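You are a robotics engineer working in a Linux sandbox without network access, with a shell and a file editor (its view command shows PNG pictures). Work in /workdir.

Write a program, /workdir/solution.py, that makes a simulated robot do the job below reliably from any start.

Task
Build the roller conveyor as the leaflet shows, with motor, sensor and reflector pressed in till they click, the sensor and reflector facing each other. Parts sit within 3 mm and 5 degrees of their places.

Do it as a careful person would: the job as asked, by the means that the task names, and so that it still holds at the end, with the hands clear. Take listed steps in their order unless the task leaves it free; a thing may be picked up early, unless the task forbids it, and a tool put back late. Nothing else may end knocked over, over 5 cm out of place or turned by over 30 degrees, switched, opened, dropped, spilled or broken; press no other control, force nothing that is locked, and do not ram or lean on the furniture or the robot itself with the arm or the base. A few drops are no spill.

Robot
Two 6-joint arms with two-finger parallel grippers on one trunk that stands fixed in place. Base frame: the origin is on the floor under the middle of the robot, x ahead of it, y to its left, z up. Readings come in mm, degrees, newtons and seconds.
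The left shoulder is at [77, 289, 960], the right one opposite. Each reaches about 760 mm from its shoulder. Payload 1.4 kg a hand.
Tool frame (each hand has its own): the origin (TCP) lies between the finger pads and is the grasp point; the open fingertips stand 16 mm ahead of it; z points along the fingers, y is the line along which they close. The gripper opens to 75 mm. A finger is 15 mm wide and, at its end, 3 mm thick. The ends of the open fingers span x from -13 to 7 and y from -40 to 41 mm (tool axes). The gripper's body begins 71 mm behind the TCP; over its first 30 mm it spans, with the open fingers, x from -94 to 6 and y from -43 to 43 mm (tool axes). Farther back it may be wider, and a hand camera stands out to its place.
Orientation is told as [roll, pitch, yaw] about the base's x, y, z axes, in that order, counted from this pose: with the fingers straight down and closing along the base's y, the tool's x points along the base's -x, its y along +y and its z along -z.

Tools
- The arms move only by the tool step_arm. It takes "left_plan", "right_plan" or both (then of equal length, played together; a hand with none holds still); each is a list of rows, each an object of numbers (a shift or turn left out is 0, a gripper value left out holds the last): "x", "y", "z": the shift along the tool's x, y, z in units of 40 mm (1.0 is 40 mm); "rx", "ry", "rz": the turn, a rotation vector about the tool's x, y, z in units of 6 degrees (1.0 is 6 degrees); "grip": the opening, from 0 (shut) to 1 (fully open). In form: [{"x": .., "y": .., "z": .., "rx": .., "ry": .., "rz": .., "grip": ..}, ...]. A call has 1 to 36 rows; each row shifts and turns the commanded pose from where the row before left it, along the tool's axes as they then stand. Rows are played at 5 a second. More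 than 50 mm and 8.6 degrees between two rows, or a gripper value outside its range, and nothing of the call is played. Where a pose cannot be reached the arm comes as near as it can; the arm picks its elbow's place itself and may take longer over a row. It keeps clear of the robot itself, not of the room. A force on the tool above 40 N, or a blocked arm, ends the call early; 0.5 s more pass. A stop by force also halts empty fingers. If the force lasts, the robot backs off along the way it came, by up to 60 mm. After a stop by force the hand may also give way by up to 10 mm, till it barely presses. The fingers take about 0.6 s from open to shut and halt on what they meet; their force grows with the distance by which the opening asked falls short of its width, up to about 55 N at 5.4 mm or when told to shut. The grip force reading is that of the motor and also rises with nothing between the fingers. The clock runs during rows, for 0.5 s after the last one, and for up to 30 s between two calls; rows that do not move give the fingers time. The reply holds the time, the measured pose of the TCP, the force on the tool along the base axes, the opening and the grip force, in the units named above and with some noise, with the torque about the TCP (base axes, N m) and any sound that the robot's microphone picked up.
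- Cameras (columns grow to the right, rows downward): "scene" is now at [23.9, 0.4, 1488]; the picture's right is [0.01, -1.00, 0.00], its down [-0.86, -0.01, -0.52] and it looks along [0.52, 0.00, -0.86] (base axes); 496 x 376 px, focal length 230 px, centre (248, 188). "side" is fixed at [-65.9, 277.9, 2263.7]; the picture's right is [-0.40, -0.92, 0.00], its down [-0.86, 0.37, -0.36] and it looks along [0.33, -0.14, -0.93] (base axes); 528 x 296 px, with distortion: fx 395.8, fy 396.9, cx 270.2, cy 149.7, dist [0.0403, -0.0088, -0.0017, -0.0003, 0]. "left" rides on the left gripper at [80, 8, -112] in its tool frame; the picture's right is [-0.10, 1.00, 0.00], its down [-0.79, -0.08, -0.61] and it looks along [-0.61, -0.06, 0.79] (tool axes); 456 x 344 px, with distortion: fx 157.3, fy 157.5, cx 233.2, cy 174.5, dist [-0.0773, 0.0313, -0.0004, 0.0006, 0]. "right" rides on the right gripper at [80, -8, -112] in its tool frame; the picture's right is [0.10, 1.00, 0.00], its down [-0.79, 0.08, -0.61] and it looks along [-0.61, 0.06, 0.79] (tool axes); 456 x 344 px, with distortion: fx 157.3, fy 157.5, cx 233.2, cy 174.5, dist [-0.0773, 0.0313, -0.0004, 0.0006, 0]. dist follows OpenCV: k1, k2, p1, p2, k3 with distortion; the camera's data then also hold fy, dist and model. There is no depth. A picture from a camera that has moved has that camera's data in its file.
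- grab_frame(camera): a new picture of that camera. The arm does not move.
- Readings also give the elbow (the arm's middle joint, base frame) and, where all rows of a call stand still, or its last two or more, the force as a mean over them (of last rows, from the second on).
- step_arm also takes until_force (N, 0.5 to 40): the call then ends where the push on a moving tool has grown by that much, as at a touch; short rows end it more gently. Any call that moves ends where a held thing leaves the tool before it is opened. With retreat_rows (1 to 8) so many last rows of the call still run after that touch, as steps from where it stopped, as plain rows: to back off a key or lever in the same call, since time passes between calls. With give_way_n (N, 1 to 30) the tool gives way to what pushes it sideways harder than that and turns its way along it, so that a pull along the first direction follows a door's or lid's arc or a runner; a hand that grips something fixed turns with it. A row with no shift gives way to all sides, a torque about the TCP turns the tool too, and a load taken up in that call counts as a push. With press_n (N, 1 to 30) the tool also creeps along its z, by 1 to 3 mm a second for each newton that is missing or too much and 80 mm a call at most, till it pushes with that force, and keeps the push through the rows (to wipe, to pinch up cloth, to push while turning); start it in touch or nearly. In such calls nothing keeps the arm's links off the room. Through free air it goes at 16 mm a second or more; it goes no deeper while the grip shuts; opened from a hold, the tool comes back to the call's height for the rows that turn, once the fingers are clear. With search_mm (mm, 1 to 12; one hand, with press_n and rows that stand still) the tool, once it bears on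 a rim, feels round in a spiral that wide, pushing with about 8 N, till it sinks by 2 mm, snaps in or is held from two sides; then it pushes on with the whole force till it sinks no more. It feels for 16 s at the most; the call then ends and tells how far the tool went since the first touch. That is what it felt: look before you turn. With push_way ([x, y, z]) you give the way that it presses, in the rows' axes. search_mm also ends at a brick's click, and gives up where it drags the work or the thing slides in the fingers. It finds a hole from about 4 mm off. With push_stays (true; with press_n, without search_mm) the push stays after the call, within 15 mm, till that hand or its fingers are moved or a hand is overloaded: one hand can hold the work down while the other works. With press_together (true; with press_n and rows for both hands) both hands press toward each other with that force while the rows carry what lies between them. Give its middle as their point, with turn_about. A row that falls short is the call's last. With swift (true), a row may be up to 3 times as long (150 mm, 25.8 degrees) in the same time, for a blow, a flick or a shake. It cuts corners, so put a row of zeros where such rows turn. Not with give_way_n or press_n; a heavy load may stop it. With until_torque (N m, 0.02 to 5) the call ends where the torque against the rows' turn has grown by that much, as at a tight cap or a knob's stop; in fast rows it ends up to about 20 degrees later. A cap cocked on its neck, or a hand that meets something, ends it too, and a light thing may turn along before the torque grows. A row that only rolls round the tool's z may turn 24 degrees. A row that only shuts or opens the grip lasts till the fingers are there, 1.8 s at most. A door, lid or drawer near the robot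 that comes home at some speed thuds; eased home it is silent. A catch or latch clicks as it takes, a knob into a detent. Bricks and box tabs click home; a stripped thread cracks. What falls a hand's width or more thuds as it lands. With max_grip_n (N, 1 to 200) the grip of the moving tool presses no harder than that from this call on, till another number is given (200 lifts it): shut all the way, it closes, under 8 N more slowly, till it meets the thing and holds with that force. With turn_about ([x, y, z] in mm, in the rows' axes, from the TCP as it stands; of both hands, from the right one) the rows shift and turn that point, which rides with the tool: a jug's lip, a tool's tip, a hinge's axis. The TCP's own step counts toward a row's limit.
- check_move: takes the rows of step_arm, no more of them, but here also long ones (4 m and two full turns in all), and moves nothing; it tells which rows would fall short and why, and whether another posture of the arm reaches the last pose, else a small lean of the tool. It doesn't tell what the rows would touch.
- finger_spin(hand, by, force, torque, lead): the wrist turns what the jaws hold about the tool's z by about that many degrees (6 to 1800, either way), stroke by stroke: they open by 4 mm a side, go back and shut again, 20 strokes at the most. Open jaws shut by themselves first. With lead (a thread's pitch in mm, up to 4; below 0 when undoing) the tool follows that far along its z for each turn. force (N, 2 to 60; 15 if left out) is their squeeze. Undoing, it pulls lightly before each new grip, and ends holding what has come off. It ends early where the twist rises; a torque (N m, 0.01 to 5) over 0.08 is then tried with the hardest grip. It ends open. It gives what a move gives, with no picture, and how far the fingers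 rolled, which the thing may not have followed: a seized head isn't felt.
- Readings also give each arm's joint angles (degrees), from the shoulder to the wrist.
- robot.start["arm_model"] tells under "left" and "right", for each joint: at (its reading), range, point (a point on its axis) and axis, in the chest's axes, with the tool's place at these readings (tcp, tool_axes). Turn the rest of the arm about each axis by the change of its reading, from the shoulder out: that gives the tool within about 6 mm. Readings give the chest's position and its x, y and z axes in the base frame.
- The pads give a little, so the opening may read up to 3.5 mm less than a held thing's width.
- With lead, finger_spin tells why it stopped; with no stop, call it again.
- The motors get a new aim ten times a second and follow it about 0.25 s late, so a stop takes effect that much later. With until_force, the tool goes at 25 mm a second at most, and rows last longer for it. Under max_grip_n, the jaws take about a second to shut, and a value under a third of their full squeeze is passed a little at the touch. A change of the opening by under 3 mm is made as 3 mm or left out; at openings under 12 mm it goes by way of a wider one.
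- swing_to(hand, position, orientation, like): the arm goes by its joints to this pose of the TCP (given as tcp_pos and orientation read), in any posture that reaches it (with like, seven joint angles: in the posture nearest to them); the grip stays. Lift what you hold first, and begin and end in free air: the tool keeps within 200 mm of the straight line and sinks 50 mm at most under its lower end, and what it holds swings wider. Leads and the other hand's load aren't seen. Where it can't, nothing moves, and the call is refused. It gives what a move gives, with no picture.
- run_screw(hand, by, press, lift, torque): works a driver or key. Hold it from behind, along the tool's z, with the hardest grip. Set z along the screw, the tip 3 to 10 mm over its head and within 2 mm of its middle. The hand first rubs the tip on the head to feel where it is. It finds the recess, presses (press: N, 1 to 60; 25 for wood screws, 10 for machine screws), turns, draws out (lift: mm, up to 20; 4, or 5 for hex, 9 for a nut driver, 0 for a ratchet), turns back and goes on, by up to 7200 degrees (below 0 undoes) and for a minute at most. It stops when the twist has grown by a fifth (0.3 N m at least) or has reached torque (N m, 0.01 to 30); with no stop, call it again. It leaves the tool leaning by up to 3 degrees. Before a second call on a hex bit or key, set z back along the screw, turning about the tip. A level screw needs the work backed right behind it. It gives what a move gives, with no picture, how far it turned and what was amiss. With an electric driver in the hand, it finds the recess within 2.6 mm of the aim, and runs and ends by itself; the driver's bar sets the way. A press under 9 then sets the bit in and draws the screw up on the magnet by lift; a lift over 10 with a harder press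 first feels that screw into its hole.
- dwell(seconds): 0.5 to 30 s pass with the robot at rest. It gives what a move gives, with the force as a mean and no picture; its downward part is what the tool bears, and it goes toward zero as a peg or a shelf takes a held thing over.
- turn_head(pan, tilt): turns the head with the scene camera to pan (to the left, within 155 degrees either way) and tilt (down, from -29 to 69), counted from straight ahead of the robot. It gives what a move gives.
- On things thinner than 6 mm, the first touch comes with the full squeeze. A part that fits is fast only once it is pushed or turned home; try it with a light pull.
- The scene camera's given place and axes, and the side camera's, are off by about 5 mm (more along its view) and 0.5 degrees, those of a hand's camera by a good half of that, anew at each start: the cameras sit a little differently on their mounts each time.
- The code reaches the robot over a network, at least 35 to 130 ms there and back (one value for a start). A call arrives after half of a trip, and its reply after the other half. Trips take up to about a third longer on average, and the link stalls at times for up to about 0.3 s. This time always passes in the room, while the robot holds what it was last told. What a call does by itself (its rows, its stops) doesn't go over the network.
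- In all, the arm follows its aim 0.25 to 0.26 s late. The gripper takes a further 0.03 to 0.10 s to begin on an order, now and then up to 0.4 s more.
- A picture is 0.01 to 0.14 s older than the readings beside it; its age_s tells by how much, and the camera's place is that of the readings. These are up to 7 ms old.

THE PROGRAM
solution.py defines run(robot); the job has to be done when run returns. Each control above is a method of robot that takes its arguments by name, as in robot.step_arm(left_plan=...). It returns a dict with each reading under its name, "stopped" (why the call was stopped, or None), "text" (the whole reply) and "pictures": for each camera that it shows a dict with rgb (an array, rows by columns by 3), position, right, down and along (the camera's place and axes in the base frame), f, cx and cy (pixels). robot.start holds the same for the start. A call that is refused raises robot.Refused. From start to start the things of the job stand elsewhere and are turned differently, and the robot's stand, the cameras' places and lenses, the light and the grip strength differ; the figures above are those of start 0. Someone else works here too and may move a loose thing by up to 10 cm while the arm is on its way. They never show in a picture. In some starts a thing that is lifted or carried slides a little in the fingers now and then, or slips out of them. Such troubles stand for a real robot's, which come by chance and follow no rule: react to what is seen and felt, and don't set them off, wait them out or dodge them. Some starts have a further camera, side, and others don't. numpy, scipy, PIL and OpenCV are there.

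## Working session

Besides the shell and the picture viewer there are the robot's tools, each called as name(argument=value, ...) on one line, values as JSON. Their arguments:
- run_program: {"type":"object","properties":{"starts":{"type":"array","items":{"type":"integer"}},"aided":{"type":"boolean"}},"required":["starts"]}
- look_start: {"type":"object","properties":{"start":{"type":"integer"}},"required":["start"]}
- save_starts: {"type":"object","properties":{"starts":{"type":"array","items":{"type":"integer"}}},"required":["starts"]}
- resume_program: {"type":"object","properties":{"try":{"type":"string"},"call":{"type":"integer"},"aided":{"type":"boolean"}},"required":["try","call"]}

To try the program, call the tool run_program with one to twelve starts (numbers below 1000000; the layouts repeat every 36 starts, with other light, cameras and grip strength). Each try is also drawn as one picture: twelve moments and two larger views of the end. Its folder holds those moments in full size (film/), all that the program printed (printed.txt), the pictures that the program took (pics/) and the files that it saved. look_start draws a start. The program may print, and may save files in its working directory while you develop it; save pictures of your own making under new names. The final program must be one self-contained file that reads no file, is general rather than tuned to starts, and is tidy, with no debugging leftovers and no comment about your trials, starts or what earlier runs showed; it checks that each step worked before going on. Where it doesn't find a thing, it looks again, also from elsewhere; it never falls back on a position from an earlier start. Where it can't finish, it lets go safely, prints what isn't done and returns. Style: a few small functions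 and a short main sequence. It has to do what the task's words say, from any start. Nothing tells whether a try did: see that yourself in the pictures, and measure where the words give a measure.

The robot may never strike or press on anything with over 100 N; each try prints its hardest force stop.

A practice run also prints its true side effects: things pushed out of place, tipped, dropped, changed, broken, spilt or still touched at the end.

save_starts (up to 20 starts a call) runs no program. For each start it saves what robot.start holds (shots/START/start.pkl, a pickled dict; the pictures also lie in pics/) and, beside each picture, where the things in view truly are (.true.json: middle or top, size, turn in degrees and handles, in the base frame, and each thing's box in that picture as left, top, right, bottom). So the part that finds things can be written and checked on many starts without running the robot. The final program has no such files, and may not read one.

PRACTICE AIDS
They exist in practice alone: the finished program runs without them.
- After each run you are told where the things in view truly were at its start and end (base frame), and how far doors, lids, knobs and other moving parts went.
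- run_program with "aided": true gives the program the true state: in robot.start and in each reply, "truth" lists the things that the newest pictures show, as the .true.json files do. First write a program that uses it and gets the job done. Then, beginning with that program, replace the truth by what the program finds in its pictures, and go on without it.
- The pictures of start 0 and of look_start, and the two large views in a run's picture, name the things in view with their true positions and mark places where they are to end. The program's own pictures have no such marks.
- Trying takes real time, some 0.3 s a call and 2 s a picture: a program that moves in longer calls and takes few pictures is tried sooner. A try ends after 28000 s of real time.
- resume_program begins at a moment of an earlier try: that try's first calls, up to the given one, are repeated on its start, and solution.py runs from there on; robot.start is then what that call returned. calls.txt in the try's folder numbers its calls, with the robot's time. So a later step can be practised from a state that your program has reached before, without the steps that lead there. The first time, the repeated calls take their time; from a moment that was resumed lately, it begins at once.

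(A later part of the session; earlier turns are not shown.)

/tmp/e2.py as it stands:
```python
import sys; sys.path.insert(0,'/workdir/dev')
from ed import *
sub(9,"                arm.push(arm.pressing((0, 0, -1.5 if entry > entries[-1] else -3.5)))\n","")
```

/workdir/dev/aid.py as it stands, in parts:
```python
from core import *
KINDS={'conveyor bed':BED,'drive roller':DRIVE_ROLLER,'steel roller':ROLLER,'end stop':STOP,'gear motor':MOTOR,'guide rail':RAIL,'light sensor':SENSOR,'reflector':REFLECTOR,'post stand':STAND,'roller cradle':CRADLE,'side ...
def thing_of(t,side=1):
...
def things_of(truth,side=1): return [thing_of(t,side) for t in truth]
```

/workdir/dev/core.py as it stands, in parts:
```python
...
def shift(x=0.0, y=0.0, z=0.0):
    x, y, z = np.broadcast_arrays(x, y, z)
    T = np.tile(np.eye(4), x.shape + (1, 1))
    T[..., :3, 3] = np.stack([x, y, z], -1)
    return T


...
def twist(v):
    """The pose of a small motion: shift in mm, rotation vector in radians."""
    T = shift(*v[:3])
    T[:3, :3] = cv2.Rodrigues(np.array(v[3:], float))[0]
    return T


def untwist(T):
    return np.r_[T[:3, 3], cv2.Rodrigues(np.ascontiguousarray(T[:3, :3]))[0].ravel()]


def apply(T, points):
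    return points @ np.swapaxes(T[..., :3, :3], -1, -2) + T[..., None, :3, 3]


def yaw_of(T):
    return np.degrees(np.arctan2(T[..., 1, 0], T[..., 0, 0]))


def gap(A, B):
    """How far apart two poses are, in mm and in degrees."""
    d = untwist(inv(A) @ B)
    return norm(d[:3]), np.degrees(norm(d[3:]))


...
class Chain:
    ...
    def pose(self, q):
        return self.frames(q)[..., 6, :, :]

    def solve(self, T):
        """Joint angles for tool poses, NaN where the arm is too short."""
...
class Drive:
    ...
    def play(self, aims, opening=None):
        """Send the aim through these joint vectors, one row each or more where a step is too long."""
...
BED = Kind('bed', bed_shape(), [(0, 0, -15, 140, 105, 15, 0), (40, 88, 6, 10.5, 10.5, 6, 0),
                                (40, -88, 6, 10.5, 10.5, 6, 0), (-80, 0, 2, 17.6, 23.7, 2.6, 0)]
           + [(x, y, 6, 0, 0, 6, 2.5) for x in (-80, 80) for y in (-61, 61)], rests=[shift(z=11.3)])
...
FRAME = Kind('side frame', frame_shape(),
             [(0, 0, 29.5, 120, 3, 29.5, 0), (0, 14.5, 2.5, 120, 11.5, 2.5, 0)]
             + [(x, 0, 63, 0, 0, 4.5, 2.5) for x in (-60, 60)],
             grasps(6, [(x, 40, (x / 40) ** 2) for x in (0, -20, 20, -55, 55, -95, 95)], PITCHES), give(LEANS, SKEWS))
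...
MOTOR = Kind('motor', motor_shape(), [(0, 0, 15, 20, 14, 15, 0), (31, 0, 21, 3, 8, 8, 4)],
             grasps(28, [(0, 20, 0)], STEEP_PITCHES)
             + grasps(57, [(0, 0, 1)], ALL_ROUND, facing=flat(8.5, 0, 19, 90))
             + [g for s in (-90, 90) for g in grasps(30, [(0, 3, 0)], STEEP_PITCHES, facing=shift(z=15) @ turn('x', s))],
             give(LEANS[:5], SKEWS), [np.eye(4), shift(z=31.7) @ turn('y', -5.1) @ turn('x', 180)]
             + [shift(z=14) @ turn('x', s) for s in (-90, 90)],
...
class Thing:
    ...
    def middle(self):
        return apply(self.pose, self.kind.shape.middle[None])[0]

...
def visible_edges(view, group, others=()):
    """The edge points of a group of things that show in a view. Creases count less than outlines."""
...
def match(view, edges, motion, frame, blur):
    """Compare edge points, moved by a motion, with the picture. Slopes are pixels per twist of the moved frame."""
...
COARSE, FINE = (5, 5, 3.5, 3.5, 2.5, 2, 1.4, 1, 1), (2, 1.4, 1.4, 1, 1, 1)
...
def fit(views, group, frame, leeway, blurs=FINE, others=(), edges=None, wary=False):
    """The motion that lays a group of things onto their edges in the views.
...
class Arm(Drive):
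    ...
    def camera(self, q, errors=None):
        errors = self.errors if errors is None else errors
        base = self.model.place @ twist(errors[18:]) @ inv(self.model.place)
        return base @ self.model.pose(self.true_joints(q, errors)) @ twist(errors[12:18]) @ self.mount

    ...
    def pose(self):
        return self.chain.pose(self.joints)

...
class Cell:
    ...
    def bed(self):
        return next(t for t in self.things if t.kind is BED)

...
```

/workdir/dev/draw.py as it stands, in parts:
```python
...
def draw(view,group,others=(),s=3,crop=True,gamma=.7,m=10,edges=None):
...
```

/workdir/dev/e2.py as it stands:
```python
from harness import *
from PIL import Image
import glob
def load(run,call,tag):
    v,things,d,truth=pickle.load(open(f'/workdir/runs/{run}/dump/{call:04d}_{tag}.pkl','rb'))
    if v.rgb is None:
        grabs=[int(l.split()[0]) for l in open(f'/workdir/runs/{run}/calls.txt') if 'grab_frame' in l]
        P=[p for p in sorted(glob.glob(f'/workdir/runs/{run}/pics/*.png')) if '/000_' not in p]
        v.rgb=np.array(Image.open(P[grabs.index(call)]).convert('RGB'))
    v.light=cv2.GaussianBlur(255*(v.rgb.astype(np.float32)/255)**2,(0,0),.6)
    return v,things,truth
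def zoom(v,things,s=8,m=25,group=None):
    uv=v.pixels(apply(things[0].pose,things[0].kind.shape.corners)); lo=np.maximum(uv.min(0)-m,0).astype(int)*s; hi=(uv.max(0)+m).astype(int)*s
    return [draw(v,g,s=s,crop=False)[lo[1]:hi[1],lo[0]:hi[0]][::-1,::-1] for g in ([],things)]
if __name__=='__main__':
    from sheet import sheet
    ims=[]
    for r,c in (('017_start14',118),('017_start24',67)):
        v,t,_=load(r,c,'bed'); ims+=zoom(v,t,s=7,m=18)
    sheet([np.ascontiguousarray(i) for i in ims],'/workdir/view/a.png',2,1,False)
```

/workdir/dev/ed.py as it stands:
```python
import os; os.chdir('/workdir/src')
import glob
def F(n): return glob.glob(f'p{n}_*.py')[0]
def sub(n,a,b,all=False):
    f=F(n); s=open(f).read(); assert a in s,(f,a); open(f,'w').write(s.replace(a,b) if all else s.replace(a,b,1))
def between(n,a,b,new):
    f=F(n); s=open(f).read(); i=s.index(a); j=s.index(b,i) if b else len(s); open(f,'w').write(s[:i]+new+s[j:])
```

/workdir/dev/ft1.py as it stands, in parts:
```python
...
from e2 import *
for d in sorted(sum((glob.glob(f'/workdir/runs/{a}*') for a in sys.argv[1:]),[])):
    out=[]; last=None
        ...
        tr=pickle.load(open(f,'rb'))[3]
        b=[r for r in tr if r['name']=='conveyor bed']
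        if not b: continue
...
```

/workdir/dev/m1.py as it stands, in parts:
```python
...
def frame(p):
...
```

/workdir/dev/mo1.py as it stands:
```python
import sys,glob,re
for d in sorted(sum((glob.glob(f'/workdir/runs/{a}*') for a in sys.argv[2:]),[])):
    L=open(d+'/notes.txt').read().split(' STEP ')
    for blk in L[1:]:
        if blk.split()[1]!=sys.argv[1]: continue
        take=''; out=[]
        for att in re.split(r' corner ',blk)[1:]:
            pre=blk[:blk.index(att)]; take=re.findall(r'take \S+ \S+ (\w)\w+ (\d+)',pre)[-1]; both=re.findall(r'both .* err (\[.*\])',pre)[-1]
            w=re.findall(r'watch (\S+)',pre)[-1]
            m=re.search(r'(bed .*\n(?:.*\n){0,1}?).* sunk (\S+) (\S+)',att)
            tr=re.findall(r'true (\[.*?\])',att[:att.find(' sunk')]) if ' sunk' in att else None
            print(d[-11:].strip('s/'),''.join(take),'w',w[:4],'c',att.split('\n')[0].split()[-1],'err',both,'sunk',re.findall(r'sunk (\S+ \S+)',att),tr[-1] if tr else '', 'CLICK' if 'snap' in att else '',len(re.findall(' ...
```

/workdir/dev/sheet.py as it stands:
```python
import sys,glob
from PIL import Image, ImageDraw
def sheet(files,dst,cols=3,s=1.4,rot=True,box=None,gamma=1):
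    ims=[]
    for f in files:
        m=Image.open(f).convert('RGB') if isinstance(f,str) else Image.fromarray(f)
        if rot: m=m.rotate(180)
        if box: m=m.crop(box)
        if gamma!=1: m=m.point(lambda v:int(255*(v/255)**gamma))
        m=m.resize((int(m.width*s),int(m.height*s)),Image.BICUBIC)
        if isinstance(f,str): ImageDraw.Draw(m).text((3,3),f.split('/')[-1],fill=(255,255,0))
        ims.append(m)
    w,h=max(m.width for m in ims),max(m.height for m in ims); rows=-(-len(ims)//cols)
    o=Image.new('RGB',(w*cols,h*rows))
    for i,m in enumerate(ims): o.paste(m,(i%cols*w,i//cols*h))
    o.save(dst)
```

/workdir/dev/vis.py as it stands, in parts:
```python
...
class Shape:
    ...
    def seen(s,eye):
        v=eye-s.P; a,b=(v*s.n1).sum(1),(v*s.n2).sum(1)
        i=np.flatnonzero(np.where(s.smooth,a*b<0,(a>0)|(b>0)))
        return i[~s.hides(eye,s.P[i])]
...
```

```bash
cd /workdir/dev; sed -i "s/take \\\\S+ \\\\S+ (/take [a-z ]+ \\\\S+ (/; s/re.findall('press/re.findall(r'press/" mo1.py; sed -i "s/if blk.split()\[1\]!=sys.argv\[1\]/if blk.split()[1]!=sys.argv[1]/" mo1.py; grep -n "take" mo1.py | cut -c1-140; grep -h "take refl\|take sens" ../runs/028*/notes.txt | head -3; python mo1.py reflector 028 2>&1| cut -c1-150 | tail -20
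```

```text
6:        take=''; out=[]
8:            pre=blk[:blk.index(att)]; take=re.findall(r'take [a-z ]+ \S+ (\w)\w+ (\d+)',pre)[-1]; both=re.findall(r'both .* err (\[.*\])',
12:            print(d[-11:].strip('s/'),''.join(take),'w',w[:4],'c',att.split('\n')[0].split()[-1],'err',both,'sunk',re.findall(r'sunk (\S+
655 1200s take sensor 8.54 right 50 47.00
679 1260s take sensor 0.35 left 7 40.00
718 1341s take reflector 1.90 right 62 32.00
028_start11 r62 w 9.78 c 2 err [-0.8 0.8 1.1] sunk ['1.18 1.52'] [39.8 87.9 52.7] CLICK 1
028_start14 r55 w 6.35 c 0 err [0.6 0.5 0.2] sunk ['10.91 12.23'] [32.0 85.2 62.7]  0
028_start14 r55 w 7.36 c 0 err [0.3 1.4 0.4] sunk ['10.25 11.56'] [33.0 85.2 62.7]  0
028_start14 r55 w 7.19 c 0 err [1.5 0.8 0.7] sunk ['10.03 11.37'] [35.0 85.3 62.7]  0
028_start14 r55 w 6.49 c 3 err [1.3 1.0 0.0] sunk ['2.64 4.31'] [21.4 74.8 55.7]  1
028_start14 r55 w 6.97 c 1 err [1.1 4.5 -4.1] sunk ['8.45 9.94'] [33.9 90.2 62.7]  0
028_start14 r55 w 6.93 c 1 err [1.8 1.7 -0.0] sunk ['9.65 10.95'] [32.0 85.2 62.7]  0
028_start16 r63 w 9.96 c 3 err [-0.9 0.8 -0.2] sunk ['1.58 1.83'] [40.0 87.4 52.7] CLICK 2
028_start17 r62 w 9.70 c 2 err [-1.4 0.5 0.6] sunk ['1.23 1.31'] [40.9 88.1 52.7] CLICK 2
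028_start31 r62 w 11.3 c 0 err [-0.8 -0.3 0.6] sunk ['1.74 1.99'] [41.1 87.2 52.7] CLICK 2
028_start8 l63 w 5.22 c 3 err [-1.1 0.1 2.6] sunk ['4.01 4.26'] [40.0 86.7 52.7] CLICK 2
```

```bash
cd /workdir/dev; grep -n "STEP 12" -A130 ../runs/028_start14/notes.txt | grep -v " view \| nudge \|refresh\|close\|twins" | cut -d- -f2- | cut -c1-140 | head -50
```

```text
835:691 1226s STEP 12 reflector
693 1234s take reflector 10.56 right 62 32.00
700 1248s gripped 13.10 12 [0.5 0.8 -0.1 0.0 -0.1 0.0]
702 1250s load 0.70 0 [0.5 0.7 0.7 -0.1 -0.0 0.1] 13.10
702 1250s detour inf 8.90
705 1261s load 0.65 0 [0.0 0.3 -0.2 0.0 0.1 0.0] 13.10
709 1267s down 2 [1.3 1.5 3.1 0.2 -0.2 0.0]
710 1268s down 6 [0.3 1.0 3.4 0.1 0.1 0.0]
711 1270s down 10 [0.6 0.5 3.8 -0.0 -0.1 0.1]
716 1280s take reflector 2.86 right 55 32.00
727 1302s gripped 13.10 12 [-0.2 -0.3 2.1 1.0 0.2 0.6]
729 1304s load 0.71 0 [0.1 0.7 -1.6 0.1 -2.0 0.0] 13.10
731 1313s watch 6.35 322.15 115.43
733 1320s bed [9.2 2.1 46.8 0.2 -0.4 -0.6] true [44.3 78.6 95.7] err [-2.3 0.6 3.1]
734 1320s load 0.63 0 [2.4 0.1 2.9 0.0 0.9 -0.2] 13.10
734 1320s both [9.3 6.0 43.9 1.2 -0.4 -0.4] true [44.3 78.6 95.7] err [0.6 0.5 0.2]
734 1320s corner [5.6 inf inf 5.9] 0
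736 1324s bed [-2.4 -2.7 12.1 -5.1 3.3 0.7] true [36.0 86.3 62.7] err [5.9 1.2 1.2]
738 1326s bed [-3.8 -3.0 12.8 -5.0 3.9 0.9] true [36.0 87.3 62.7] err [5.6 1.0 1.8]
740 1327s bed [-5.4 -3.3 16.2 -5.0 4.0 0.9] true [35.9 89.3 65.7] err [5.3 0.5 2.1]
742 1328s bed [-6.0 -4.0 19.2 -5.1 4.0 0.9] true [35.9 89.3 69.7] err [4.7 1.1 1.2]
742 1328s aimed [-0.6 0.0 0.8 0.2 -1.6 -0.9] [0.3 0.1 1.0] 4
743 1330s dipped 12.20 [-4.4 -3.8 10.3 -5.0 3.4 0.8]
744 1331s slid 1 [-2.1 -3.2 11.8 -5.4 3.9 1.0]
745 1333s slid 2 [3.8 0.1 11.1 -5.4 3.4 1.0]
746 1336s upright [2.6 -0.8 9.2 -0.3 0.2 -0.2]
748 1337s bed [1.6 -0.6 11.7 -1.1 -0.2 -0.2] true [36.0 85.3 63.7] err [4.4 1.2 -0.0]
750 1345s bed [2.0 -6.3 11.6 -2.4 -0.6 0.7] true [32.0 85.2 62.7] err [3.8 1.4 0.9]
750 1345s sunk 10.91 12.23
752 1348s watch 7.36 407.82 110.07
754 1352s bed [-1.2 -12.4 57.6 -2.8 0.9 0.2] true [31.0 87.1 108.7] err [-0.8 1.3 0.8]
755 1352s load 0.62 0 [0.6 -0.1 0.4 0.0 1.0 0.1] 13.10
755 1352s both [-1.3 -10.3 57.2 -1.8 0.9 0.1] true [31.0 87.1 108.7] err [0.3 1.4 0.4]
755 1352s corner [5.7 14.1 inf 3.0] 0
757 1357s bed [-7.8 -5.2 11.3 -4.5 4.4 0.1] true [33.9 90.2 61.7] err [5.1 1.6 1.3]
759 1358s bed [-7.2 -4.7 11.3 -4.3 4.5 0.2] true [34.9 90.3 61.7] err [4.3 0.9 1.3]
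761 1360s bed [-4.2 -3.1 11.2 -4.0 3.8 0.2] true [36.0 87.3 61.7] err [4.6 1.4 1.3]
763 1362s bed [0.6 -1.1 11.0 -3.5 2.4 0.1] true [37.1 83.3 62.7] err [4.9 1.8 0.2]
765 1363s bed [1.2 -0.7 11.1 -3.5 3.6 1.7] true [37.1 82.3 61.7] err [5.4 1.2 1.2]
767 1365s bed [1.2 -0.6 11.5 -3.5 3.7 1.9] true [37.1 82.3 62.7] err [5.5 1.1 0.6]
769 1367s bed [1.9 -0.8 11.8 -3.5 3.3 1.6] true [37.2 81.3 62.7] err [5.3 1.8 0.9]
771 1369s bed [-0.8 -1.9 13.2 -3.7 4.1 1.6] true [37.1 83.3 63.7] err [4.4 1.9 1.3]
771 1369s aimed [4.4 2.0 7.1 1.5 -1.5 -1.7] [0.3 0.1 1.0] 7
772 1370s dipped 12.20 [0.7 -1.2 9.0 -3.6 3.8 1.5]
773 1372s slid 1 [3.8 -0.2 10.1 -4.3 4.1 1.8]
774 1375s upright [3.8 -0.3 8.2 -0.2 -0.4 -0.1]
776 1376s bed [1.8 0.3 11.0 -1.2 -0.5 0.2] true [36.0 85.3 62.7] err [5.3 1.3 0.3]
778 1384s bed [1.9 -4.1 11.0 -2.3 -0.7 0.9] true [33.0 85.2 62.7] err [5.0 1.5 0.2]
778 1384s sunk 10.25 11.56
780 1388s watch 7.19 322.05 125.79
```

```bash
cd /workdir/dev; awk '$1>=729 && $1<=761' ../runs/028_start14/notes.txt | grep " view \| both\| bed " | cut -c1-140; python - <<'EOF'
from e2 import *
from sheet import sheet
ims=[]
for c,g in ((733,'bed'),(734,'both'),(738,'bed'),(748,'bed')):
    v,t,tr=load('028_start14',c,g); ims.append(draw(v,t,s=2,crop=False)[::-1,::-1].copy())
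sheet(ims,'/workdir/view/a.png',2,.9,False)
EOF
```

```text
733 1320s view 0.65 486.88 [3.6 1.4 1.9 -0.4 0.3 0.7]
733 1320s bed [9.2 2.1 46.8 0.2 -0.4 -0.6] true [44.3 78.6 95.7] err [-2.3 0.6 3.1]
734 1320s view 0.68 318.91 [-1.8 0.4 1.3 -0.9 -0.2 -0.5]
734 1320s both [9.3 6.0 43.9 1.2 -0.4 -0.4] true [44.3 78.6 95.7] err [0.6 0.5 0.2]
736 1324s view 0.66 348.82 [-0.0 1.1 0.2 -0.2 0.0 0.3]
736 1324s bed [-2.4 -2.7 12.1 -5.1 3.3 0.7] true [36.0 86.3 62.7] err [5.9 1.2 1.2]
738 1326s view 0.67 353.63 [0.4 0.7 2.8 -0.1 -0.1 0.3]
738 1326s bed [-3.8 -3.0 12.8 -5.0 3.9 0.9] true [36.0 87.3 62.7] err [5.6 1.0 1.8]
740 1327s view 0.66 359.01 [-0.1 0.7 2.5 -0.1 -0.1 0.2]
740 1327s bed [-5.4 -3.3 16.2 -5.0 4.0 0.9] true [35.9 89.3 65.7] err [5.3 0.5 2.1]
742 1328s view 0.68 365.51 [0.2 0.7 2.0 -0.1 -0.1 0.2]
742 1328s bed [-6.0 -4.0 19.2 -5.1 4.0 0.9] true [35.9 89.3 69.7] err [4.7 1.1 1.2]
748 1337s view 0.63 350.79 [0.3 3.9 -2.3 -0.4 0.2 0.4]
748 1337s bed [1.6 -0.6 11.7 -1.1 -0.2 -0.2] true [36.0 85.3 63.7] err [4.4 1.2 -0.0]
750 1345s view 0.66 337.31 [0.4 3.3 -2.6 -0.5 0.1 0.2]
750 1345s bed [2.0 -6.3 11.6 -2.4 -0.6 0.7] true [32.0 85.2 62.7] err [3.8 1.4 0.9]
754 1352s view 0.65 407.43 [4.1 0.6 3.0 0.0 -0.3 0.8]
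754 1352s bed [-1.2 -12.4 57.6 -2.8 0.9 0.2] true [31.0 87.1 108.7] err [-0.8 1.3 0.8]
755 1352s view 0.69 348.71 [-1.2 0.7 -0.3 -0.2 -0.1 -0.3]
755 1352s both [-1.3 -10.3 57.2 -1.8 0.9 0.1] true [31.0 87.1 108.7] err [0.3 1.4 0.4]
757 1357s view 0.68 349.68 [-0.7 -1.4 0.5 -0.1 -0.4 0.1]
757 1357s bed [-7.8 -5.2 11.3 -4.5 4.4 0.1] true [33.9 90.2 61.7] err [5.1 1.6 1.3]
759 1358s view 0.66 358.32 [-0.5 -1.6 3.0 -0.0 -0.4 0.2]
759 1358s bed [-7.2 -4.7 11.3 -4.3 4.5 0.2] true [34.9 90.3 61.7] err [4.3 0.9 1.3]
761 1360s view 0.67 356.06 [-0.4 -1.3 2.9 -0.0 -0.4 0.2]
761 1360s bed [-4.2 -3.1 11.2 -4.0 3.8 0.2] true [36.0 87.3 61.7] err [4.6 1.4 1.3]
```

View /workdir/view/a.png

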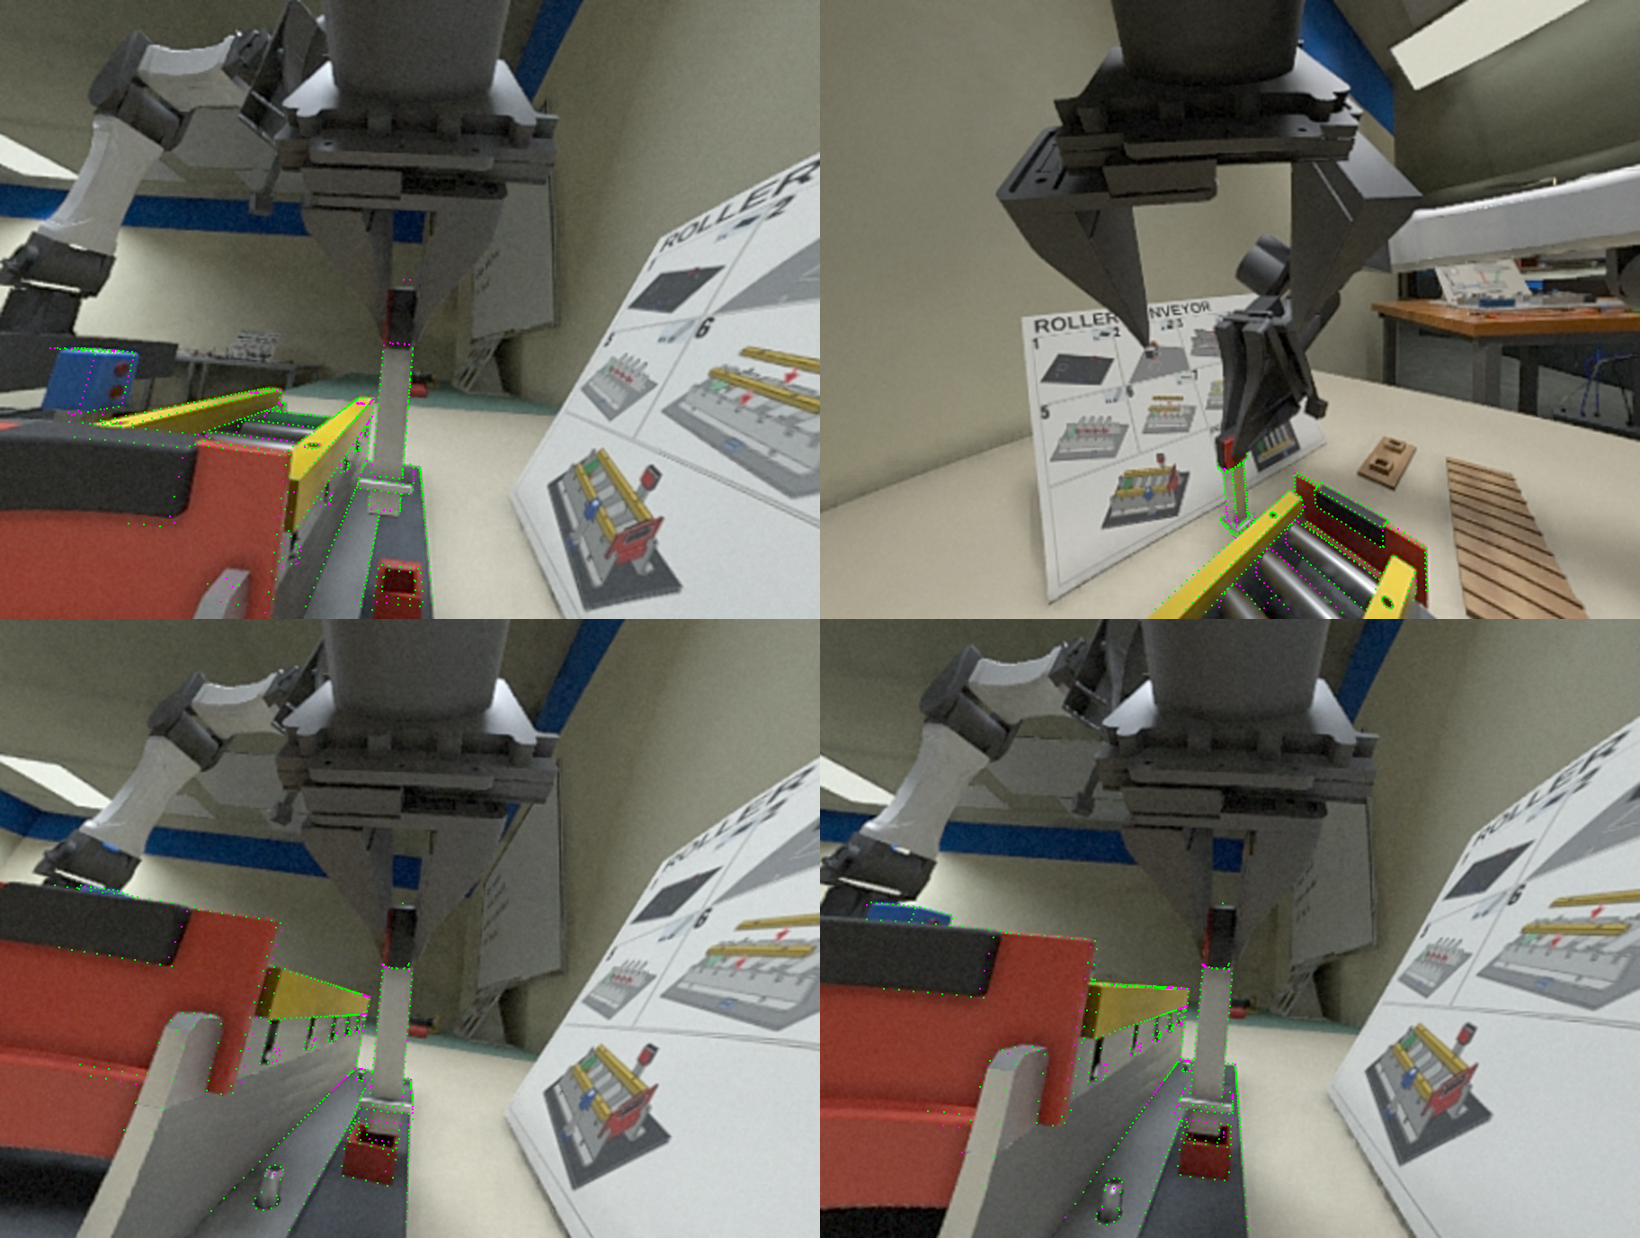

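```bash
cd /workdir/dev; cat > lo1.py <<'EOF'
# own-camera locate: error change from the hover to the low position
import sys
from e2 import *
import core
def episodes(run):
    L=[l.split() for l in open(f'/workdir/runs/{run}/notes.txt')]; step=None; hover=None; last=None; prev=None; seen={}
    for p in L:
        if p[2]=='STEP': step=int(p[3])
        if p[2]=='bed': prev=last=int(p[0])
        if p[2]=='both': hover=prev if float(' '.join(p[3:]).strip('[').split()[2])>25 else None
        if p[2]=='aimed' and hover:
            seen[step]=seen.get(step,0)+1
            if seen[step]<=2: yield step,hover,last
            hover=None
def adj(T):
    R,t=T[:3,:3],T[:3,3]; A=np.zeros((6,6)); A[:3,:3]=A[3:,3:]=R; A[:3,3:]=np.cross(t,R.T).T; return A
def fit2(view,group,frame,leeway,blurs,others,play):
    prior,state=np.diag(1/(np.array(leeway)*np.repeat([1,np.pi/180],3))**2),np.eye(4)
    E=[visible_edges(view,[t],[o for o in group if o is not t]+others) for t in group]
    S=[adj(inv(frame)@t.pose)@np.diag((np.array(play(t))*np.repeat([1,np.pi/180],3))**2)@adj(inv(frame)@t.pose).T for t in group]
    for blur in blurs:
        information,pull=np.zeros((6,6)),-prior@untwist(state)
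        for e,s in zip(E,S):
            m=match(view,e,frame@state@inv(frame),frame,blur); w=m.slopes.T*m.weights/blur**2
            w=np.linalg.solve(np.eye(6)+w@m.slopes@s,w); information=information+w@m.slopes; pull=pull+w@m.offsets
        state=state@twist(np.linalg.solve(information+prior,pull))
    return frame@state@inv(frame)
LW=(4,4,4,1,1,1)
def P1(t): return [.15]*3+[.05]*3 if t.kind is BED else [.6,.6,.3,.6,.1,.3] if t.kind is FRAME else [1.2,1,.6,1.5,.6,.6]
M={'all':lambda v,A,F,o:fit([v],A,F,LW,COARSE[1:],o).motion,
   'firm':lambda v,A,F,o:fit([v],[t for t in A if t.kind in(BED,FRAME)],F,LW,COARSE[1:],o+[t for t in A if t.kind not in(BED,FRAME)]).motion,
   'play':lambda v,A,F,o:fit2(v,A,F,LW,COARSE[1:],o,P1),
   'play2':lambda v,A,F,o:fit2(v,A,F,(2.5,2.5,2.5,.6,.6,.6),COARSE[1:],o,P1)}
if __name__=='__main__':
  out=[]
  for d in sorted(sum((glob.glob(f'/workdir/runs/{a}*') for a in sys.argv[2:]),[])):
    run=d.split('/')[-1]
    for step,h,l in episodes(run):
        cell=pickle.load(open(f'{d}/step{step}.pkl','rb'))[0]; D=[load(run,c,'bed') for c in (h,l)]
        arm=min(cell.arms,key=lambda a:gap(a.camera(D[1][0].q),D[1][0].pose)[0]); Pc=inv(D[1][0].pose)@D[1][1][0].pose; E={k:[] for k in M}
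        for v,t,tr in D:
            v.pose=arm.camera(v.q); part=Thing(t[0].kind,v.pose@Pc); A=t[1:]; bed=next(x for x in A if x.kind is BED); T=things_of(tr)
            tb=[x for x in T if x.kind is BED]; tp=[x for x in T if x.kind is part.kind]
            if not tb or not tp: break
            true=apply(inv(tb[0].pose),min(tp,key=lambda x:norm(x.middle-part.middle)).middle[None])[0]
            for k,f in M.items(): E[k].append(apply(inv(bed.pose)@inv(f(v,A,shift(*part.middle),[part])),part.middle[None])[0]-true)
        else: out.append((run,step,l,{k:e[1]-e[0] for k,e in E.items()}))
  pickle.dump(out,open(f'/tmp/lo{sys.argv[1]}.pkl','wb'))
EOF
(python lo1.py 1 028_start1 028_start4 028_start9 & python lo1.py 2 028_start[2378] 026_start15 026_start2 026_start6; wait); cat > lo2.py <<'EOF'
import pickle,numpy as np
O=sum((pickle.load(open(f'/tmp/lo{i}.pkl','rb')) for i in (1,2)),[])
for name,S in (('motor',[0]),('frames',[1,2]),('rollers',range(3,8)),('rails',[8,9]),('stop',[10]),('posts',[11,12])):
    X=[o for o in O if o[1] in S]
    print(name,len(X),' | '.join(k+' %.1f %.1f %.1f'%tuple(np.percentile([np.hypot(*o[3][k][:2]) for o in X],[50,90,100])) for k in O[0][3]))
EOF
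python lo2.py
```

```text
motor 24 all 0.8 1.1 1.5 | firm 0.8 1.1 1.5 | play 0.8 1.2 1.5 | play2 0.7 1.1 1.4
frames 33 all 0.7 1.1 1.6 | firm 0.6 1.0 1.2 | play 0.6 0.9 1.1 | play2 0.5 0.9 1.1
rollers 81 all 0.5 0.9 1.5 | firm 0.6 1.0 1.4 | play 0.6 1.0 2.1 | play2 0.6 1.0 2.0
rails 25 all 0.6 1.2 1.4 | firm 0.8 1.5 1.8 | play 0.7 1.1 1.3 | play2 0.7 1.0 1.3
stop 13 all 0.4 0.8 1.2 | firm 0.4 1.1 1.2 | play 0.5 1.0 1.1 | play2 0.5 1.0 1.0
posts 21 all 0.6 1.2 4.1 | firm 1.0 3.6 4.3 | play 0.8 1.3 3.6 | play2 0.7 1.3 3.7
```

```bash
cd /workdir/runs; for r in 028_start1 028_start13 028_start14 028_start27 028_start4; do grep -B1 swing_to $r/calls.txt | cut -c1-90 | tail -n +4 | head -9; done; grep -h "EVENT" 028*/notes.txt | grep -v snap | cut -d' ' -f4- | sed 's/[0-9.]\+/N/g' | cut -c1-200 | sort | uniq -c | sort -rn | head
```

```text
174 448.8 s step_arm
175 449.6 s swing_to
300 592.2 s step_arm
301 593.0 s swing_to
277 584.0 s step_arm
278 584.9 s swing_to
      7 step_arm [right hand out of reach, approached as far as the arm can: row N (row N: joint N at its end (N is at the shoulder); short by N mm and N degrees)]
      6 step_arm [left hand out of reach, approached as far as the arm can: row N (row N: the arm can't take that pose from this posture; short by N mm and N degrees)]
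      4 step_arm [stopped in row N (right hand): the arm was blocked; the commanded pose is now the measured one]
      2 step_arm [right hand out of reach, approached as far as the arm can: row N (row N: the arm is stretched; short by N mm and N degrees)]
      1 step_arm [stopped in row N (right hand): the held thing left the tool; the commanded pose is now the measured one]
      1 step_arm [stopped in row N (left hand): the arm was blocked (hand on something outside); the commanded pose is now the measured one]
      1 step_arm [right hand out of reach, approached as far as the arm can: row N (row N: the arm would meet the robot's body; short by N mm and N degrees)]
      1 step_arm [left hand out of reach, approached as far as the arm can: row N (row N: the arm would meet the robot's body; short by N mm and N degrees)]
```

```bash
cd /workdir/dev; python mo1.py motor 028 026 024 2>&1 | awk '{k=$1" "$2; if(k!=p){printf "\n%s w%s: ",k,$4; p=k}; printf "%s",($0~/CLICK/)?"C":($NF>0?"P":".")}'; echo; python -c "
from core import *
print(len(MOTOR.grips),np.unique(MOTOR.widths,return_index=True))"
```

```text
Traceback (most wcall: P
File "/workdir/dev/mo1.py", w8,: P
pre=blk[:blk.index(att)]; take=re.findall(r'take w]+: .
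~~~~~~~~~~~~~~~~~~~~~~~~~~~~~~~~~~~~~~~~~~~~~~~~~^^^^  w: P
IndexError: list wout: P
158 (array([28, 30, 57]), array([  0, 106,  26]))
```

```bash
cd /workdir/dev; sed -i "s/re.findall(r'both .\* err (\\\\\[.\*\\\\\])',pre)\[-1\]/(['']+re.findall(r'both .* err (\\\\[.*\\\\])',pre))[-1]/; s/take=re.findall(\(.*\),pre)\[-1\]; both/take=(['??']+re.findall(\1,pre))[-1]; both/" mo1.py; python mo1.py motor 028 026 024 2>&1 | awk '{k=$1" "$2; if(k!=p){printf " | %s w%s: ",k,$4; p=k}; printf "%s",($0~/CLICK/)?"C":($NF>0?"P":".")}' | sed 's/_start/s/g'
```

```text
 | 024s1 ?? w5.97: PC | 024s10 ?? w6.97: C | 024s11 ?? w3.63: C | 024s12 ?? w5.06: C | 024s5 ?? w4.59: C | 024s6 ?? w3.32: C | 024s7 ?? w5.46: PPPPP.P.PP..PPPPPPPPPP.. | 024s8 ?? w4.01: C | 024s9 ?? w4.66: C | 026s1 r19 w6.47: . | 026s11 l8 w3.62: C | 026s14 l7 w4.13: PPPPC | 026s15 r20 w3.58: PPPP.PPC | 026s2 l8 w3.59: C | 026s23 l7 w3.66: .C | 026s4 l91 w17.4: PPPC | 026s6 l6 w3.32: C | 026s7 l21 w5.47: PC | 026s8 l21 w3.52: C | 026s9 r40 w5.60: PC | 028s1 r19 w7.58: PPC | 028s11 l8 w4.21: C | 028s13 l9 w4.63: C | 028s14 l7 w3.62: C | 028s16 l5 w5.00: PC | 028s17 l6 w4.73: PC | 028s27 l91 w20.1: .PC | 028s31 l43 w4.91: C | 028s4 l91 winf: PPPPPPPPC | 028s7 l21 w5.98: PP.PPPPP.PPP | 028s7 l20 w5.65: C | 028s8 l21 w4.93: C | 028s9 l8 w4.65: C
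```

```bash
cd /workdir/dev; cat > mo2.py <<'EOF'
import sys
from e2 import *
np.set_printoptions(precision=1,suppress=True)
def true(run,c):
    v,t,_,tr=pickle.load(open(f'/workdir/runs/{run}/dump/{c:04d}_bed.pkl','rb'))
    b=[r for r in tr if r['name']=='conveyor bed']; m=[r for r in tr if r['name']=='gear motor']
    if not b or not m: return '?'
    S=thing_of(b[0]).pose@STEPS[0].seat; d=apply(inv(S),np.array([m[0]['centre']],float))[0]-[8.5,0,17]
    return '%.0f,%.0f,%.0f y%.0f t%s'%(*d,(m[0]['yaw']-90-yaw_of(S)+180)%360-180,m[0]['tilt'])
for d in sorted(sum((glob.glob(f'/workdir/runs/{a}*') for a in sys.argv[1:]),[])):
    run=d.split('/')[-1]; s=''; last=None; up=False
    for l in open(d+'/notes.txt'):
        p=l.replace('[','').replace(']','').split(); k=p[2]
        if k=='STEP' and p[3]=='1': break
        if k=='corner': print(s); s=run.replace('_start','s')+' c'+str([45,135,225,315][int(p[-1])]); up=False
        if k=='bed':
            last=int(p[0])
            if up: s+=' > '+true(run,last)
        if k=='aimed': s+=' A '+true(run,last)
        if k=='dipped': s+=' d%s,%s,%s'%tuple(p[4:7])
        if k=='slid': s+=' s%s,%s,%s'%tuple(p[4:7])
        if k=='upright': up=True; s+=' u%s,%s,%s/%s'%(*p[3:6],p[8])
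        if k=='sunk': up=False
        if 'snap' in l: s+=' CLICK'
    print(s,end='')
EOF
python mo2.py 028 | grep c[1-4] | cut -c1-190
```

```text
028s1 c225 A 2,5,15 y-179 t7 d2.5,5.7,3.1 s-1.6,-0.1,2.6 u-2.0,-1.1,2.6/0.2 > 2,0,5 y-179 t0 > 2,0,5 y-179 t0
028s1 c135 A 1,0,17 y-180 t10 d2.4,-2.8,8.2 s-2.5,3.8,5.1 u-2.7,5.0,4.9/0.0 > -1,1,4 y-180 t7 > -1,1,4 y-180 t6
028s1 c45 A -4,-2,9 y-179 t4 d-4.5,-3.3,5.4 s-1.8,-0.9,5.5 s-0.7,0.7,5.3 u-1.2,1.9,1.3/0.1 > -2,1,1 y-180 t3 > -2,1,1 y-180 t3 CLICK
028s11 c135 A 2,-1,9 y179 t7 d3.4,-3.9,4.7 s-1.1,-0.0,1.9 u-1.5,1.2,1.4/0.0 > -1,1,1 y179 t1 CLICK
028s13 c315 A 6,1,13 y-180 t4 d-2.9,3.9,5.7 s-0.8,-0.2,3.3 u0.8,-0.5,2.0/-0.3 > -1,-0,1 y-180 t1 CLICK
028s14 c315 A -0,1,9 y-179 t6 d-3.4,3.9,4.7 s-0.2,0.1,2.2 u-1.8,-0.2,1.3/-0.2 > -1,0,1 y-179 t1 CLICK
028s16 c45 A -0,1,11 y-179 t6 d-3.2,-2.8,5.7 s-0.9,0.4,4.5 u-1.3,1.2,6.1/0.3 > -1,0,5 y-180 t1 > -1,0,5 y-180 t1
028s16 c135 A 4,1,14 y-180 t5 d4.7,-2.4,5.1 s-0.6,1.1,2.3 u-1.5,2.4,2.5/0.1 > 1,0,1 y179 t1 CLICK
028s17 c45 A -2,-0,9 y-179 t6 d-4.3,-3.8,4.8 s-1.1,0.1,4.7 u-1.6,-1.2,5.2/0.3 > -2,-0,5 y-180 t0 > -2,-0,5 y-180 t1
028s17 c135 A 3,-0,12 y179 t6 d3.6,-4.1,5.9 s0.3,-0.6,3.4 u-0.5,0.5,2.5/-0.2 > -0,0,1 y179 t1 CLICK
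028s27 c45 A 7,-7,18 y-179 t15 d4.4,-6.4,4.5 s11.1,-2.3,3.9
028s27 c135 A 5,-6,12 y-179 t9 d3.2,-3.4,2.8 s-0.6,0.7,4.1 u0.7,-0.6,1.3/0.2 > -1,-2,5 y-179 t3 > 3,-2,5 y179 t2
028s27 c225 A 4,0,9 y-179 t5 d5.3,4.7,2.6 s0.9,2.0,2.2 s0.7,0.8,1.8 u1.2,1.7,1.5/-0.1 > -1,1,2 y-179 t7 CLICK
028s31 c45 A -4,-2,9 y-180 t5 d-4.7,-4.9,4.4 s-0.2,-0.3,0.8 u0.6,0.9,0.9/0.2 > -0,0,1 y-180 t2 CLICK
028s4 c45 A -0,-5,12 y-178 t14 d-4.6,-4.5,2.8 s-2.2,0.3,2.4 u-0.9,0.7,4.5/-0.5 > -1,-1,7 y-180 t9 > -8,3,6 y-180 t8
028s4 c135 A 6,-4,16 y-180 t12 d4.1,-3.0,2.6 s0.9,-0.6,2.7 u-0.2,-0.9,0.1/0.1 > -0,-1,3 y-179 t6
028s4 c225 A 6,-0,15 y-180 t9 d2.7,4.8,2.8 s0.9,-0.5,2.5 u0.3,-1.5,-1.0/0.2 > -0,-2,2 y-179 t12
028s4 c225 A 7,1,10 y-180 t8 d6.2,5.7,6.2 s1.0,2.6,6.4 s0.4,1.6,6.1 u0.1,2.0,3.5/0.1 > -1,2,2 y-180 t10 > -1,2,2 y-180 t9
028s4 c135 A 6,-3,10 y-180 t16 d7.4,-4.2,7.6 s3.5,-0.2,9.4 s0.3,3.3,7.3 u-0.3,2.4,4.0/0.0 > 0,2,3 y-179 t11 > 0,2,2 y-180 t10
028s4 c135 A 6,-3,11 y179 t13 d5.7,-1.9,6.8 s1.4,2.0,5.4 u0.6,1.3,3.1/-0.1 > 0,2,2 y-179 t8 > 0,2,2 y-180 t8
028s4 c45 A -1,-2,8 y-179 t12 d-4.4,-3.2,5.2 s-1.8,1.6,4.8 u-0.5,1.9,6.3/-0.6 > -2,1,5 y179 t5 > -3,2,4 y178 t5
028s4 c135 A 4,-2,8 y-180 t13 d4.5,-1.1,6.8 s0.8,1.7,5.7 u0.4,1.0,2.7/0.2 > 0,2,2 y-179 t8 > 0,2,2 y-179 t7
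028s4 c225 A 5,3,11 y-179 t4 d3.9,8.3,6.0 s1.5,4.5,7.2 s1.4,0.5,7.0 u1.2,-0.1,2.1/0.1 > -1,1,1 y-180 t3 > -1,1,1 y-180 t3 CLICK
028s7 c225 A 2,-3,12 y-180 t7 d3.5,1.8,4.4 s1.3,-0.2,4.2 u-0.4,-0.6,4.6/0.1 > 3,-1,4 y179 t3 > 3,-1,4 y179 t3
028s7 c315 A -1,-3,11 y-179 t3 d-4.3,3.1,5.6 s-3.0,1.9,5.6 s-2.4,-0.5,3.7 u-2.9,-1.1,3.7/0.1 > -1,-1,2 y-180 t5
028s7 c135 A 4,-8,13 y-180 t10 d4.4,-5.8,7.9 s-0.6,-2.0,7.8 u-2.3,-0.3,7.5/0.2 > 1,-2,7 y-180 t5 > 1,-3,7 y-180 t5
028s7 c45 A -2,-9,11 y-180 t6 d-5.1,-6.2,8.5 s-4.3,-3.9,8.6 s-3.7,-0.9,8.9 s-2.9,3.0,9.2 u-4.5,2.1,6.0/-0.2 > -1,0,3 y179 t6 > -1,0,3 y179 t6
028s7 c225 A 5,-1,12 y-179 t12 d3.3,1.8,5.6 s1.1,-0.1,5.7 u-3.4,-0.8,4.3/-0.1 > 2,-1,4 y179 t7 > 2,-1,3 y179 t7
028s7 c315 A -2,-3,11 y179 t3 d-4.7,3.0,5.3 s-4.4,0.4,3.3 s-4.1,-0.3,3.1 u-4.6,-0.9,3.2/0.3 > -1,-1,2 y-180 t5
028s7 c225 A 5,-1,11 y-179 t11 d3.1,1.8,5.8 s0.6,0.2,6.0 u-3.1,-0.3,4.8/-0.1 > 2,-1,4 y-180 t6 > 2,-1,4 y179 t7
028s7 c315 A -1,-3,12 y-179 t3 d-4.3,3.3,6.2 s-3.7,0.3,3.9 s-3.5,-0.5,3.7 u-4.1,-0.8,3.9/0.4 > -1,-1,2 y-180 t5
028s7 c135 A 3,-8,12 y-179 t10 d3.2,-6.9,8.7 s-1.7,-3.3,8.6 u-2.6,-2.1,8.3/0.2 > -0,-4,7 y-180 t5 > -0,-4,7 y-180 t5
028s7 c45 A -2,-9,11 y178 t6 d-4.3,-5.4,7.2 s-3.8,-3.1,7.5 s-3.2,2.0,5.9 u-3.3,2.6,5.1/0.1 > -1,0,2 y-180 t5 > -1,-1,2 y-180 t5
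028s7 c225 A 3,-3,12 y-180 t9 d3.3,1.1,4.9 s1.0,-0.8,4.9 u-2.1,-1.5,4.3/0.0 > 2,-1,4 y179 t5 > 2,-1,4 y179 t5
028s7 c315 A -0,-2,10 y179 t3 d-3.9,2.3,6.2 s-3.7,-0.5,6.8 s-3.6,-1.2,6.6 u-4.3,-1.1,4.3/0.1 > -1,-1,3 y-180 t5 > -1,-1,2 y-180 t5
028s7 c225 A 1,-2,13 y-179 t5 d3.1,3.7,5.7 s-0.5,0.2,2.9 u-1.1,-0.6,1.8/-0.3 > -0,-1,1 y179 t0 CLICK
028s8 c135 A 1,-1,11 y178 t5 d3.8,-3.3,3.4 s-0.9,-0.1,0.6 u-1.6,0.9,0.1/-0.1 > 0,-0,1 y179 t0 CLICK
028s9 c315 A 1,-1,11 y-180 t6 d-4.0,4.1,3.8 s-0.2,0.0,1.4 u1.2,-1.2,0.3/0.1 > -0,-0,1 y-180 t0 CLICK
```

```bash
cd /workdir/dev; cat > mo3.py <<'EOF'
import sys,glob
for d in sorted(sum((glob.glob(f'/workdir/runs/{a}*') for a in sys.argv[1:]),[])):
    run=d.split('/')[-1]; s=''; on=False
    for l in open(d+'/notes.txt'):
        p=l.replace('[','').replace(']','').split(); k=p[2]
        if k=='STEP': on=int(p[3])>10
        if not on: continue
        if k=='corner': s+='\n'+run.replace('_start','s')+' c'+str([45,135,225,315][int(p[-1])])
        if k=='dipped': s+=' d%s,%s,%s'%tuple(p[4:7])
        if k=='slid': s+=' s%s,%s,%s'%tuple(p[4:7])
        if k=='upright': s+=' u%s,%s,%s/%s'%(*p[3:6],p[8])
        if k=='sunk': s+=' k'+p[4]
        if k=='press' and p[3]!='rub': s+=' '+p[3]
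        if 'snap' in l: s+=' CLICK'
    print(s,end='')
EOF
python mo3.py 028 026 024 | cut -c1-150
```

```text
024s10 c315 d-1.3,0.3,6.3 s-0.9,4.4,4.9 u0.2,-1.0,4.1/-0.4 k2.59 12 CLICK 18
024s10 c45 d-2.1,-0.1,11.4 s0.9,6.0,-5.3 u1.6,0.9,3.7/-0.1 k2.73 12 CLICK
024s12 c45 d-3.8,-2.4,12.1 s0.5,3.0,-5.5 u-0.5,1.6,2.0/-0.3 k2.53 CLICK 12
024s12 c135 d2.0,-3.2,12.5 s0.9,4.0,-4.9 u-0.3,2.3,2.6/-0.1 k3.77 12 CLICK
024s5 c225 d3.1,2.0,10.6 s-1.8,5.2,4.9 u-0.6,-3.8,0.0/-0.2 k0.13 12 CLICK 18
024s5 c315 d-3.8,3.1,10.8 s-0.2,10.4,4.7 u-3.1,-1.0,10.9/0.0 k10.95
024s5 c315 d-2.7,2.7,12.7 s-2.7,7.6,5.1 u-0.2,-4.3,2.8/0.2 k3.19 12 CLICK 18
026s14 c135 d3.8,-3.9,13.6 s-0.9,1.1,8.5 u-3.7,2.8,2.5/0.1 k2.51 12 CLICK 18
026s14 c315 d-2.9,0.4,9.9 s5.7,-4.1,10.8
026s14 c45 d-2.5,-3.7,11.2 s0.9,0.4,6.9 u0.3,0.6,-0.2/0.1 k1.07 12 CLICK
026s15 c225 d1.3,3.1,12.9 s-0.5,-0.6,11.8 u0.5,-2.6,2.2/0.2 k3.05 CLICK 12
026s15 c315 d-1.0,1.7,10.3 s0.2,1.0,4.4 u1.2,0.3,1.7/0.4 k1.24 12 CLICK 18
026s2 c45 d-4.6,-3.7,11.0 s-2.4,-2.8,10.8 s1.1,0.4,5.8 u2.2,0.5,0.9/-0.2 k1.40 12 CLICK 18
026s2 c135 d3.0,-1.9,11.2 s-0.4,1.3,10.4 u-2.5,1.3,4.2/-0.4 k1.97 12 CLICK 18
026s23 c135 d2.6,-4.2,9.9 s-1.7,0.6,3.1 u-2.2,2.2,0.5/-0.1 k0.90 12 CLICK 18
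026s23 c135 d2.6,-2.9,14.6 s0.6,2.0,11.5 u-0.5,1.4,5.6/0.0 k1.91 12 CLICK
026s6 c45 d-2.2,-3.0,12.2 s2.3,-0.5,2.9 u3.7,0.3,2.0/0.1 k1.94 12 CLICK 18
026s6 c315 d-2.9,3.3,11.0 s0.1,-1.0,4.3 u1.5,-2.9,0.9/-0.0 k1.52 CLICK 12
028s11 c45 d-2.5,-4.4,11.4 s1.1,0.2,7.2 u1.6,1.6,2.2/0.0 k0.68 12 CLICK 18
028s11 c225 d1.7,3.0,11.2 s-2.0,-1.9,9.5 u-2.1,-2.7,9.5/-0.1 k1.52 CLICK 12
028s14 c135 d1.6,-2.8,10.1 s-2.1,0.5,2.0 u-3.3,2.5,0.9/0.2 k1.67 CLICK 12
028s14 c45 d-4.4,-3.8,10.3 s-2.1,-3.2,11.8 s3.8,0.1,11.1 u2.6,-0.8,9.2/-0.2 k12.23
028s14 c45 d0.7,-1.2,9.0 s3.8,-0.2,10.1 u3.8,-0.3,8.2/-0.1 k11.56
028s14 c45 d-3.7,-3.9,9.2 s0.2,-0.6,9.9 u1.1,0.4,7.6/0.2 k11.37
028s14 c315 d-4.8,1.4,10.5 s1.7,-4.5,11.6 u7.9,-7.1,8.6/0.6 k4.31 12
028s14 c135 d3.3,-4.1,7.5 s2.4,-1.8,6.1 s-3.1,2.5,4.9 u-5.0,2.6,8.1/0.4 k9.94
028s14 c135 d3.4,-5.9,8.9 s-1.0,-3.1,7.5 u1.5,-1.5,8.8/0.5 k10.95
028s16 c225 d3.1,2.4,10.5 s-0.2,-2.3,3.8 u-1.5,-3.8,1.1/0.0 k1.63 12 CLICK 18
028s16 c315 d-3.8,2.0,10.9 s-0.3,-1.8,5.2 u0.9,-3.0,1.0/0.0 k1.83 12 CLICK 18
028s17 c45 d-2.2,-0.9,6.8 s-1.2,-0.5,3.7 u-0.6,0.8,3.3/-0.1 k2.54 12 CLICK 18
028s17 c225 d2.3,5.3,10.1 s-1.1,1.7,0.9 u-1.7,0.5,0.5/-0.2 k1.31 12 CLICK 18
028s31 c45 d-2.0,-3.8,11.0 s1.4,0.2,5.1 u1.8,1.5,1.2/-0.2 k1.07 12 CLICK 18
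028s31 c45 d-4.3,-2.1,10.9 s-0.1,2.6,2.3 u1.2,3.3,1.2/-0.3 k1.99 12 CLICK 18
028s8 c225 d3.9,2.7,10.3 s-0.1,-1.5,2.6 u-1.1,-2.0,0.6/-0.2 k1.55 12 CLICK 18
028s8 c315 d-1.7,2.0,12.9 s1.2,-1.5,7.7 u2.0,-2.6,3.8/0.4 k4.26 12 CLICK 18
```

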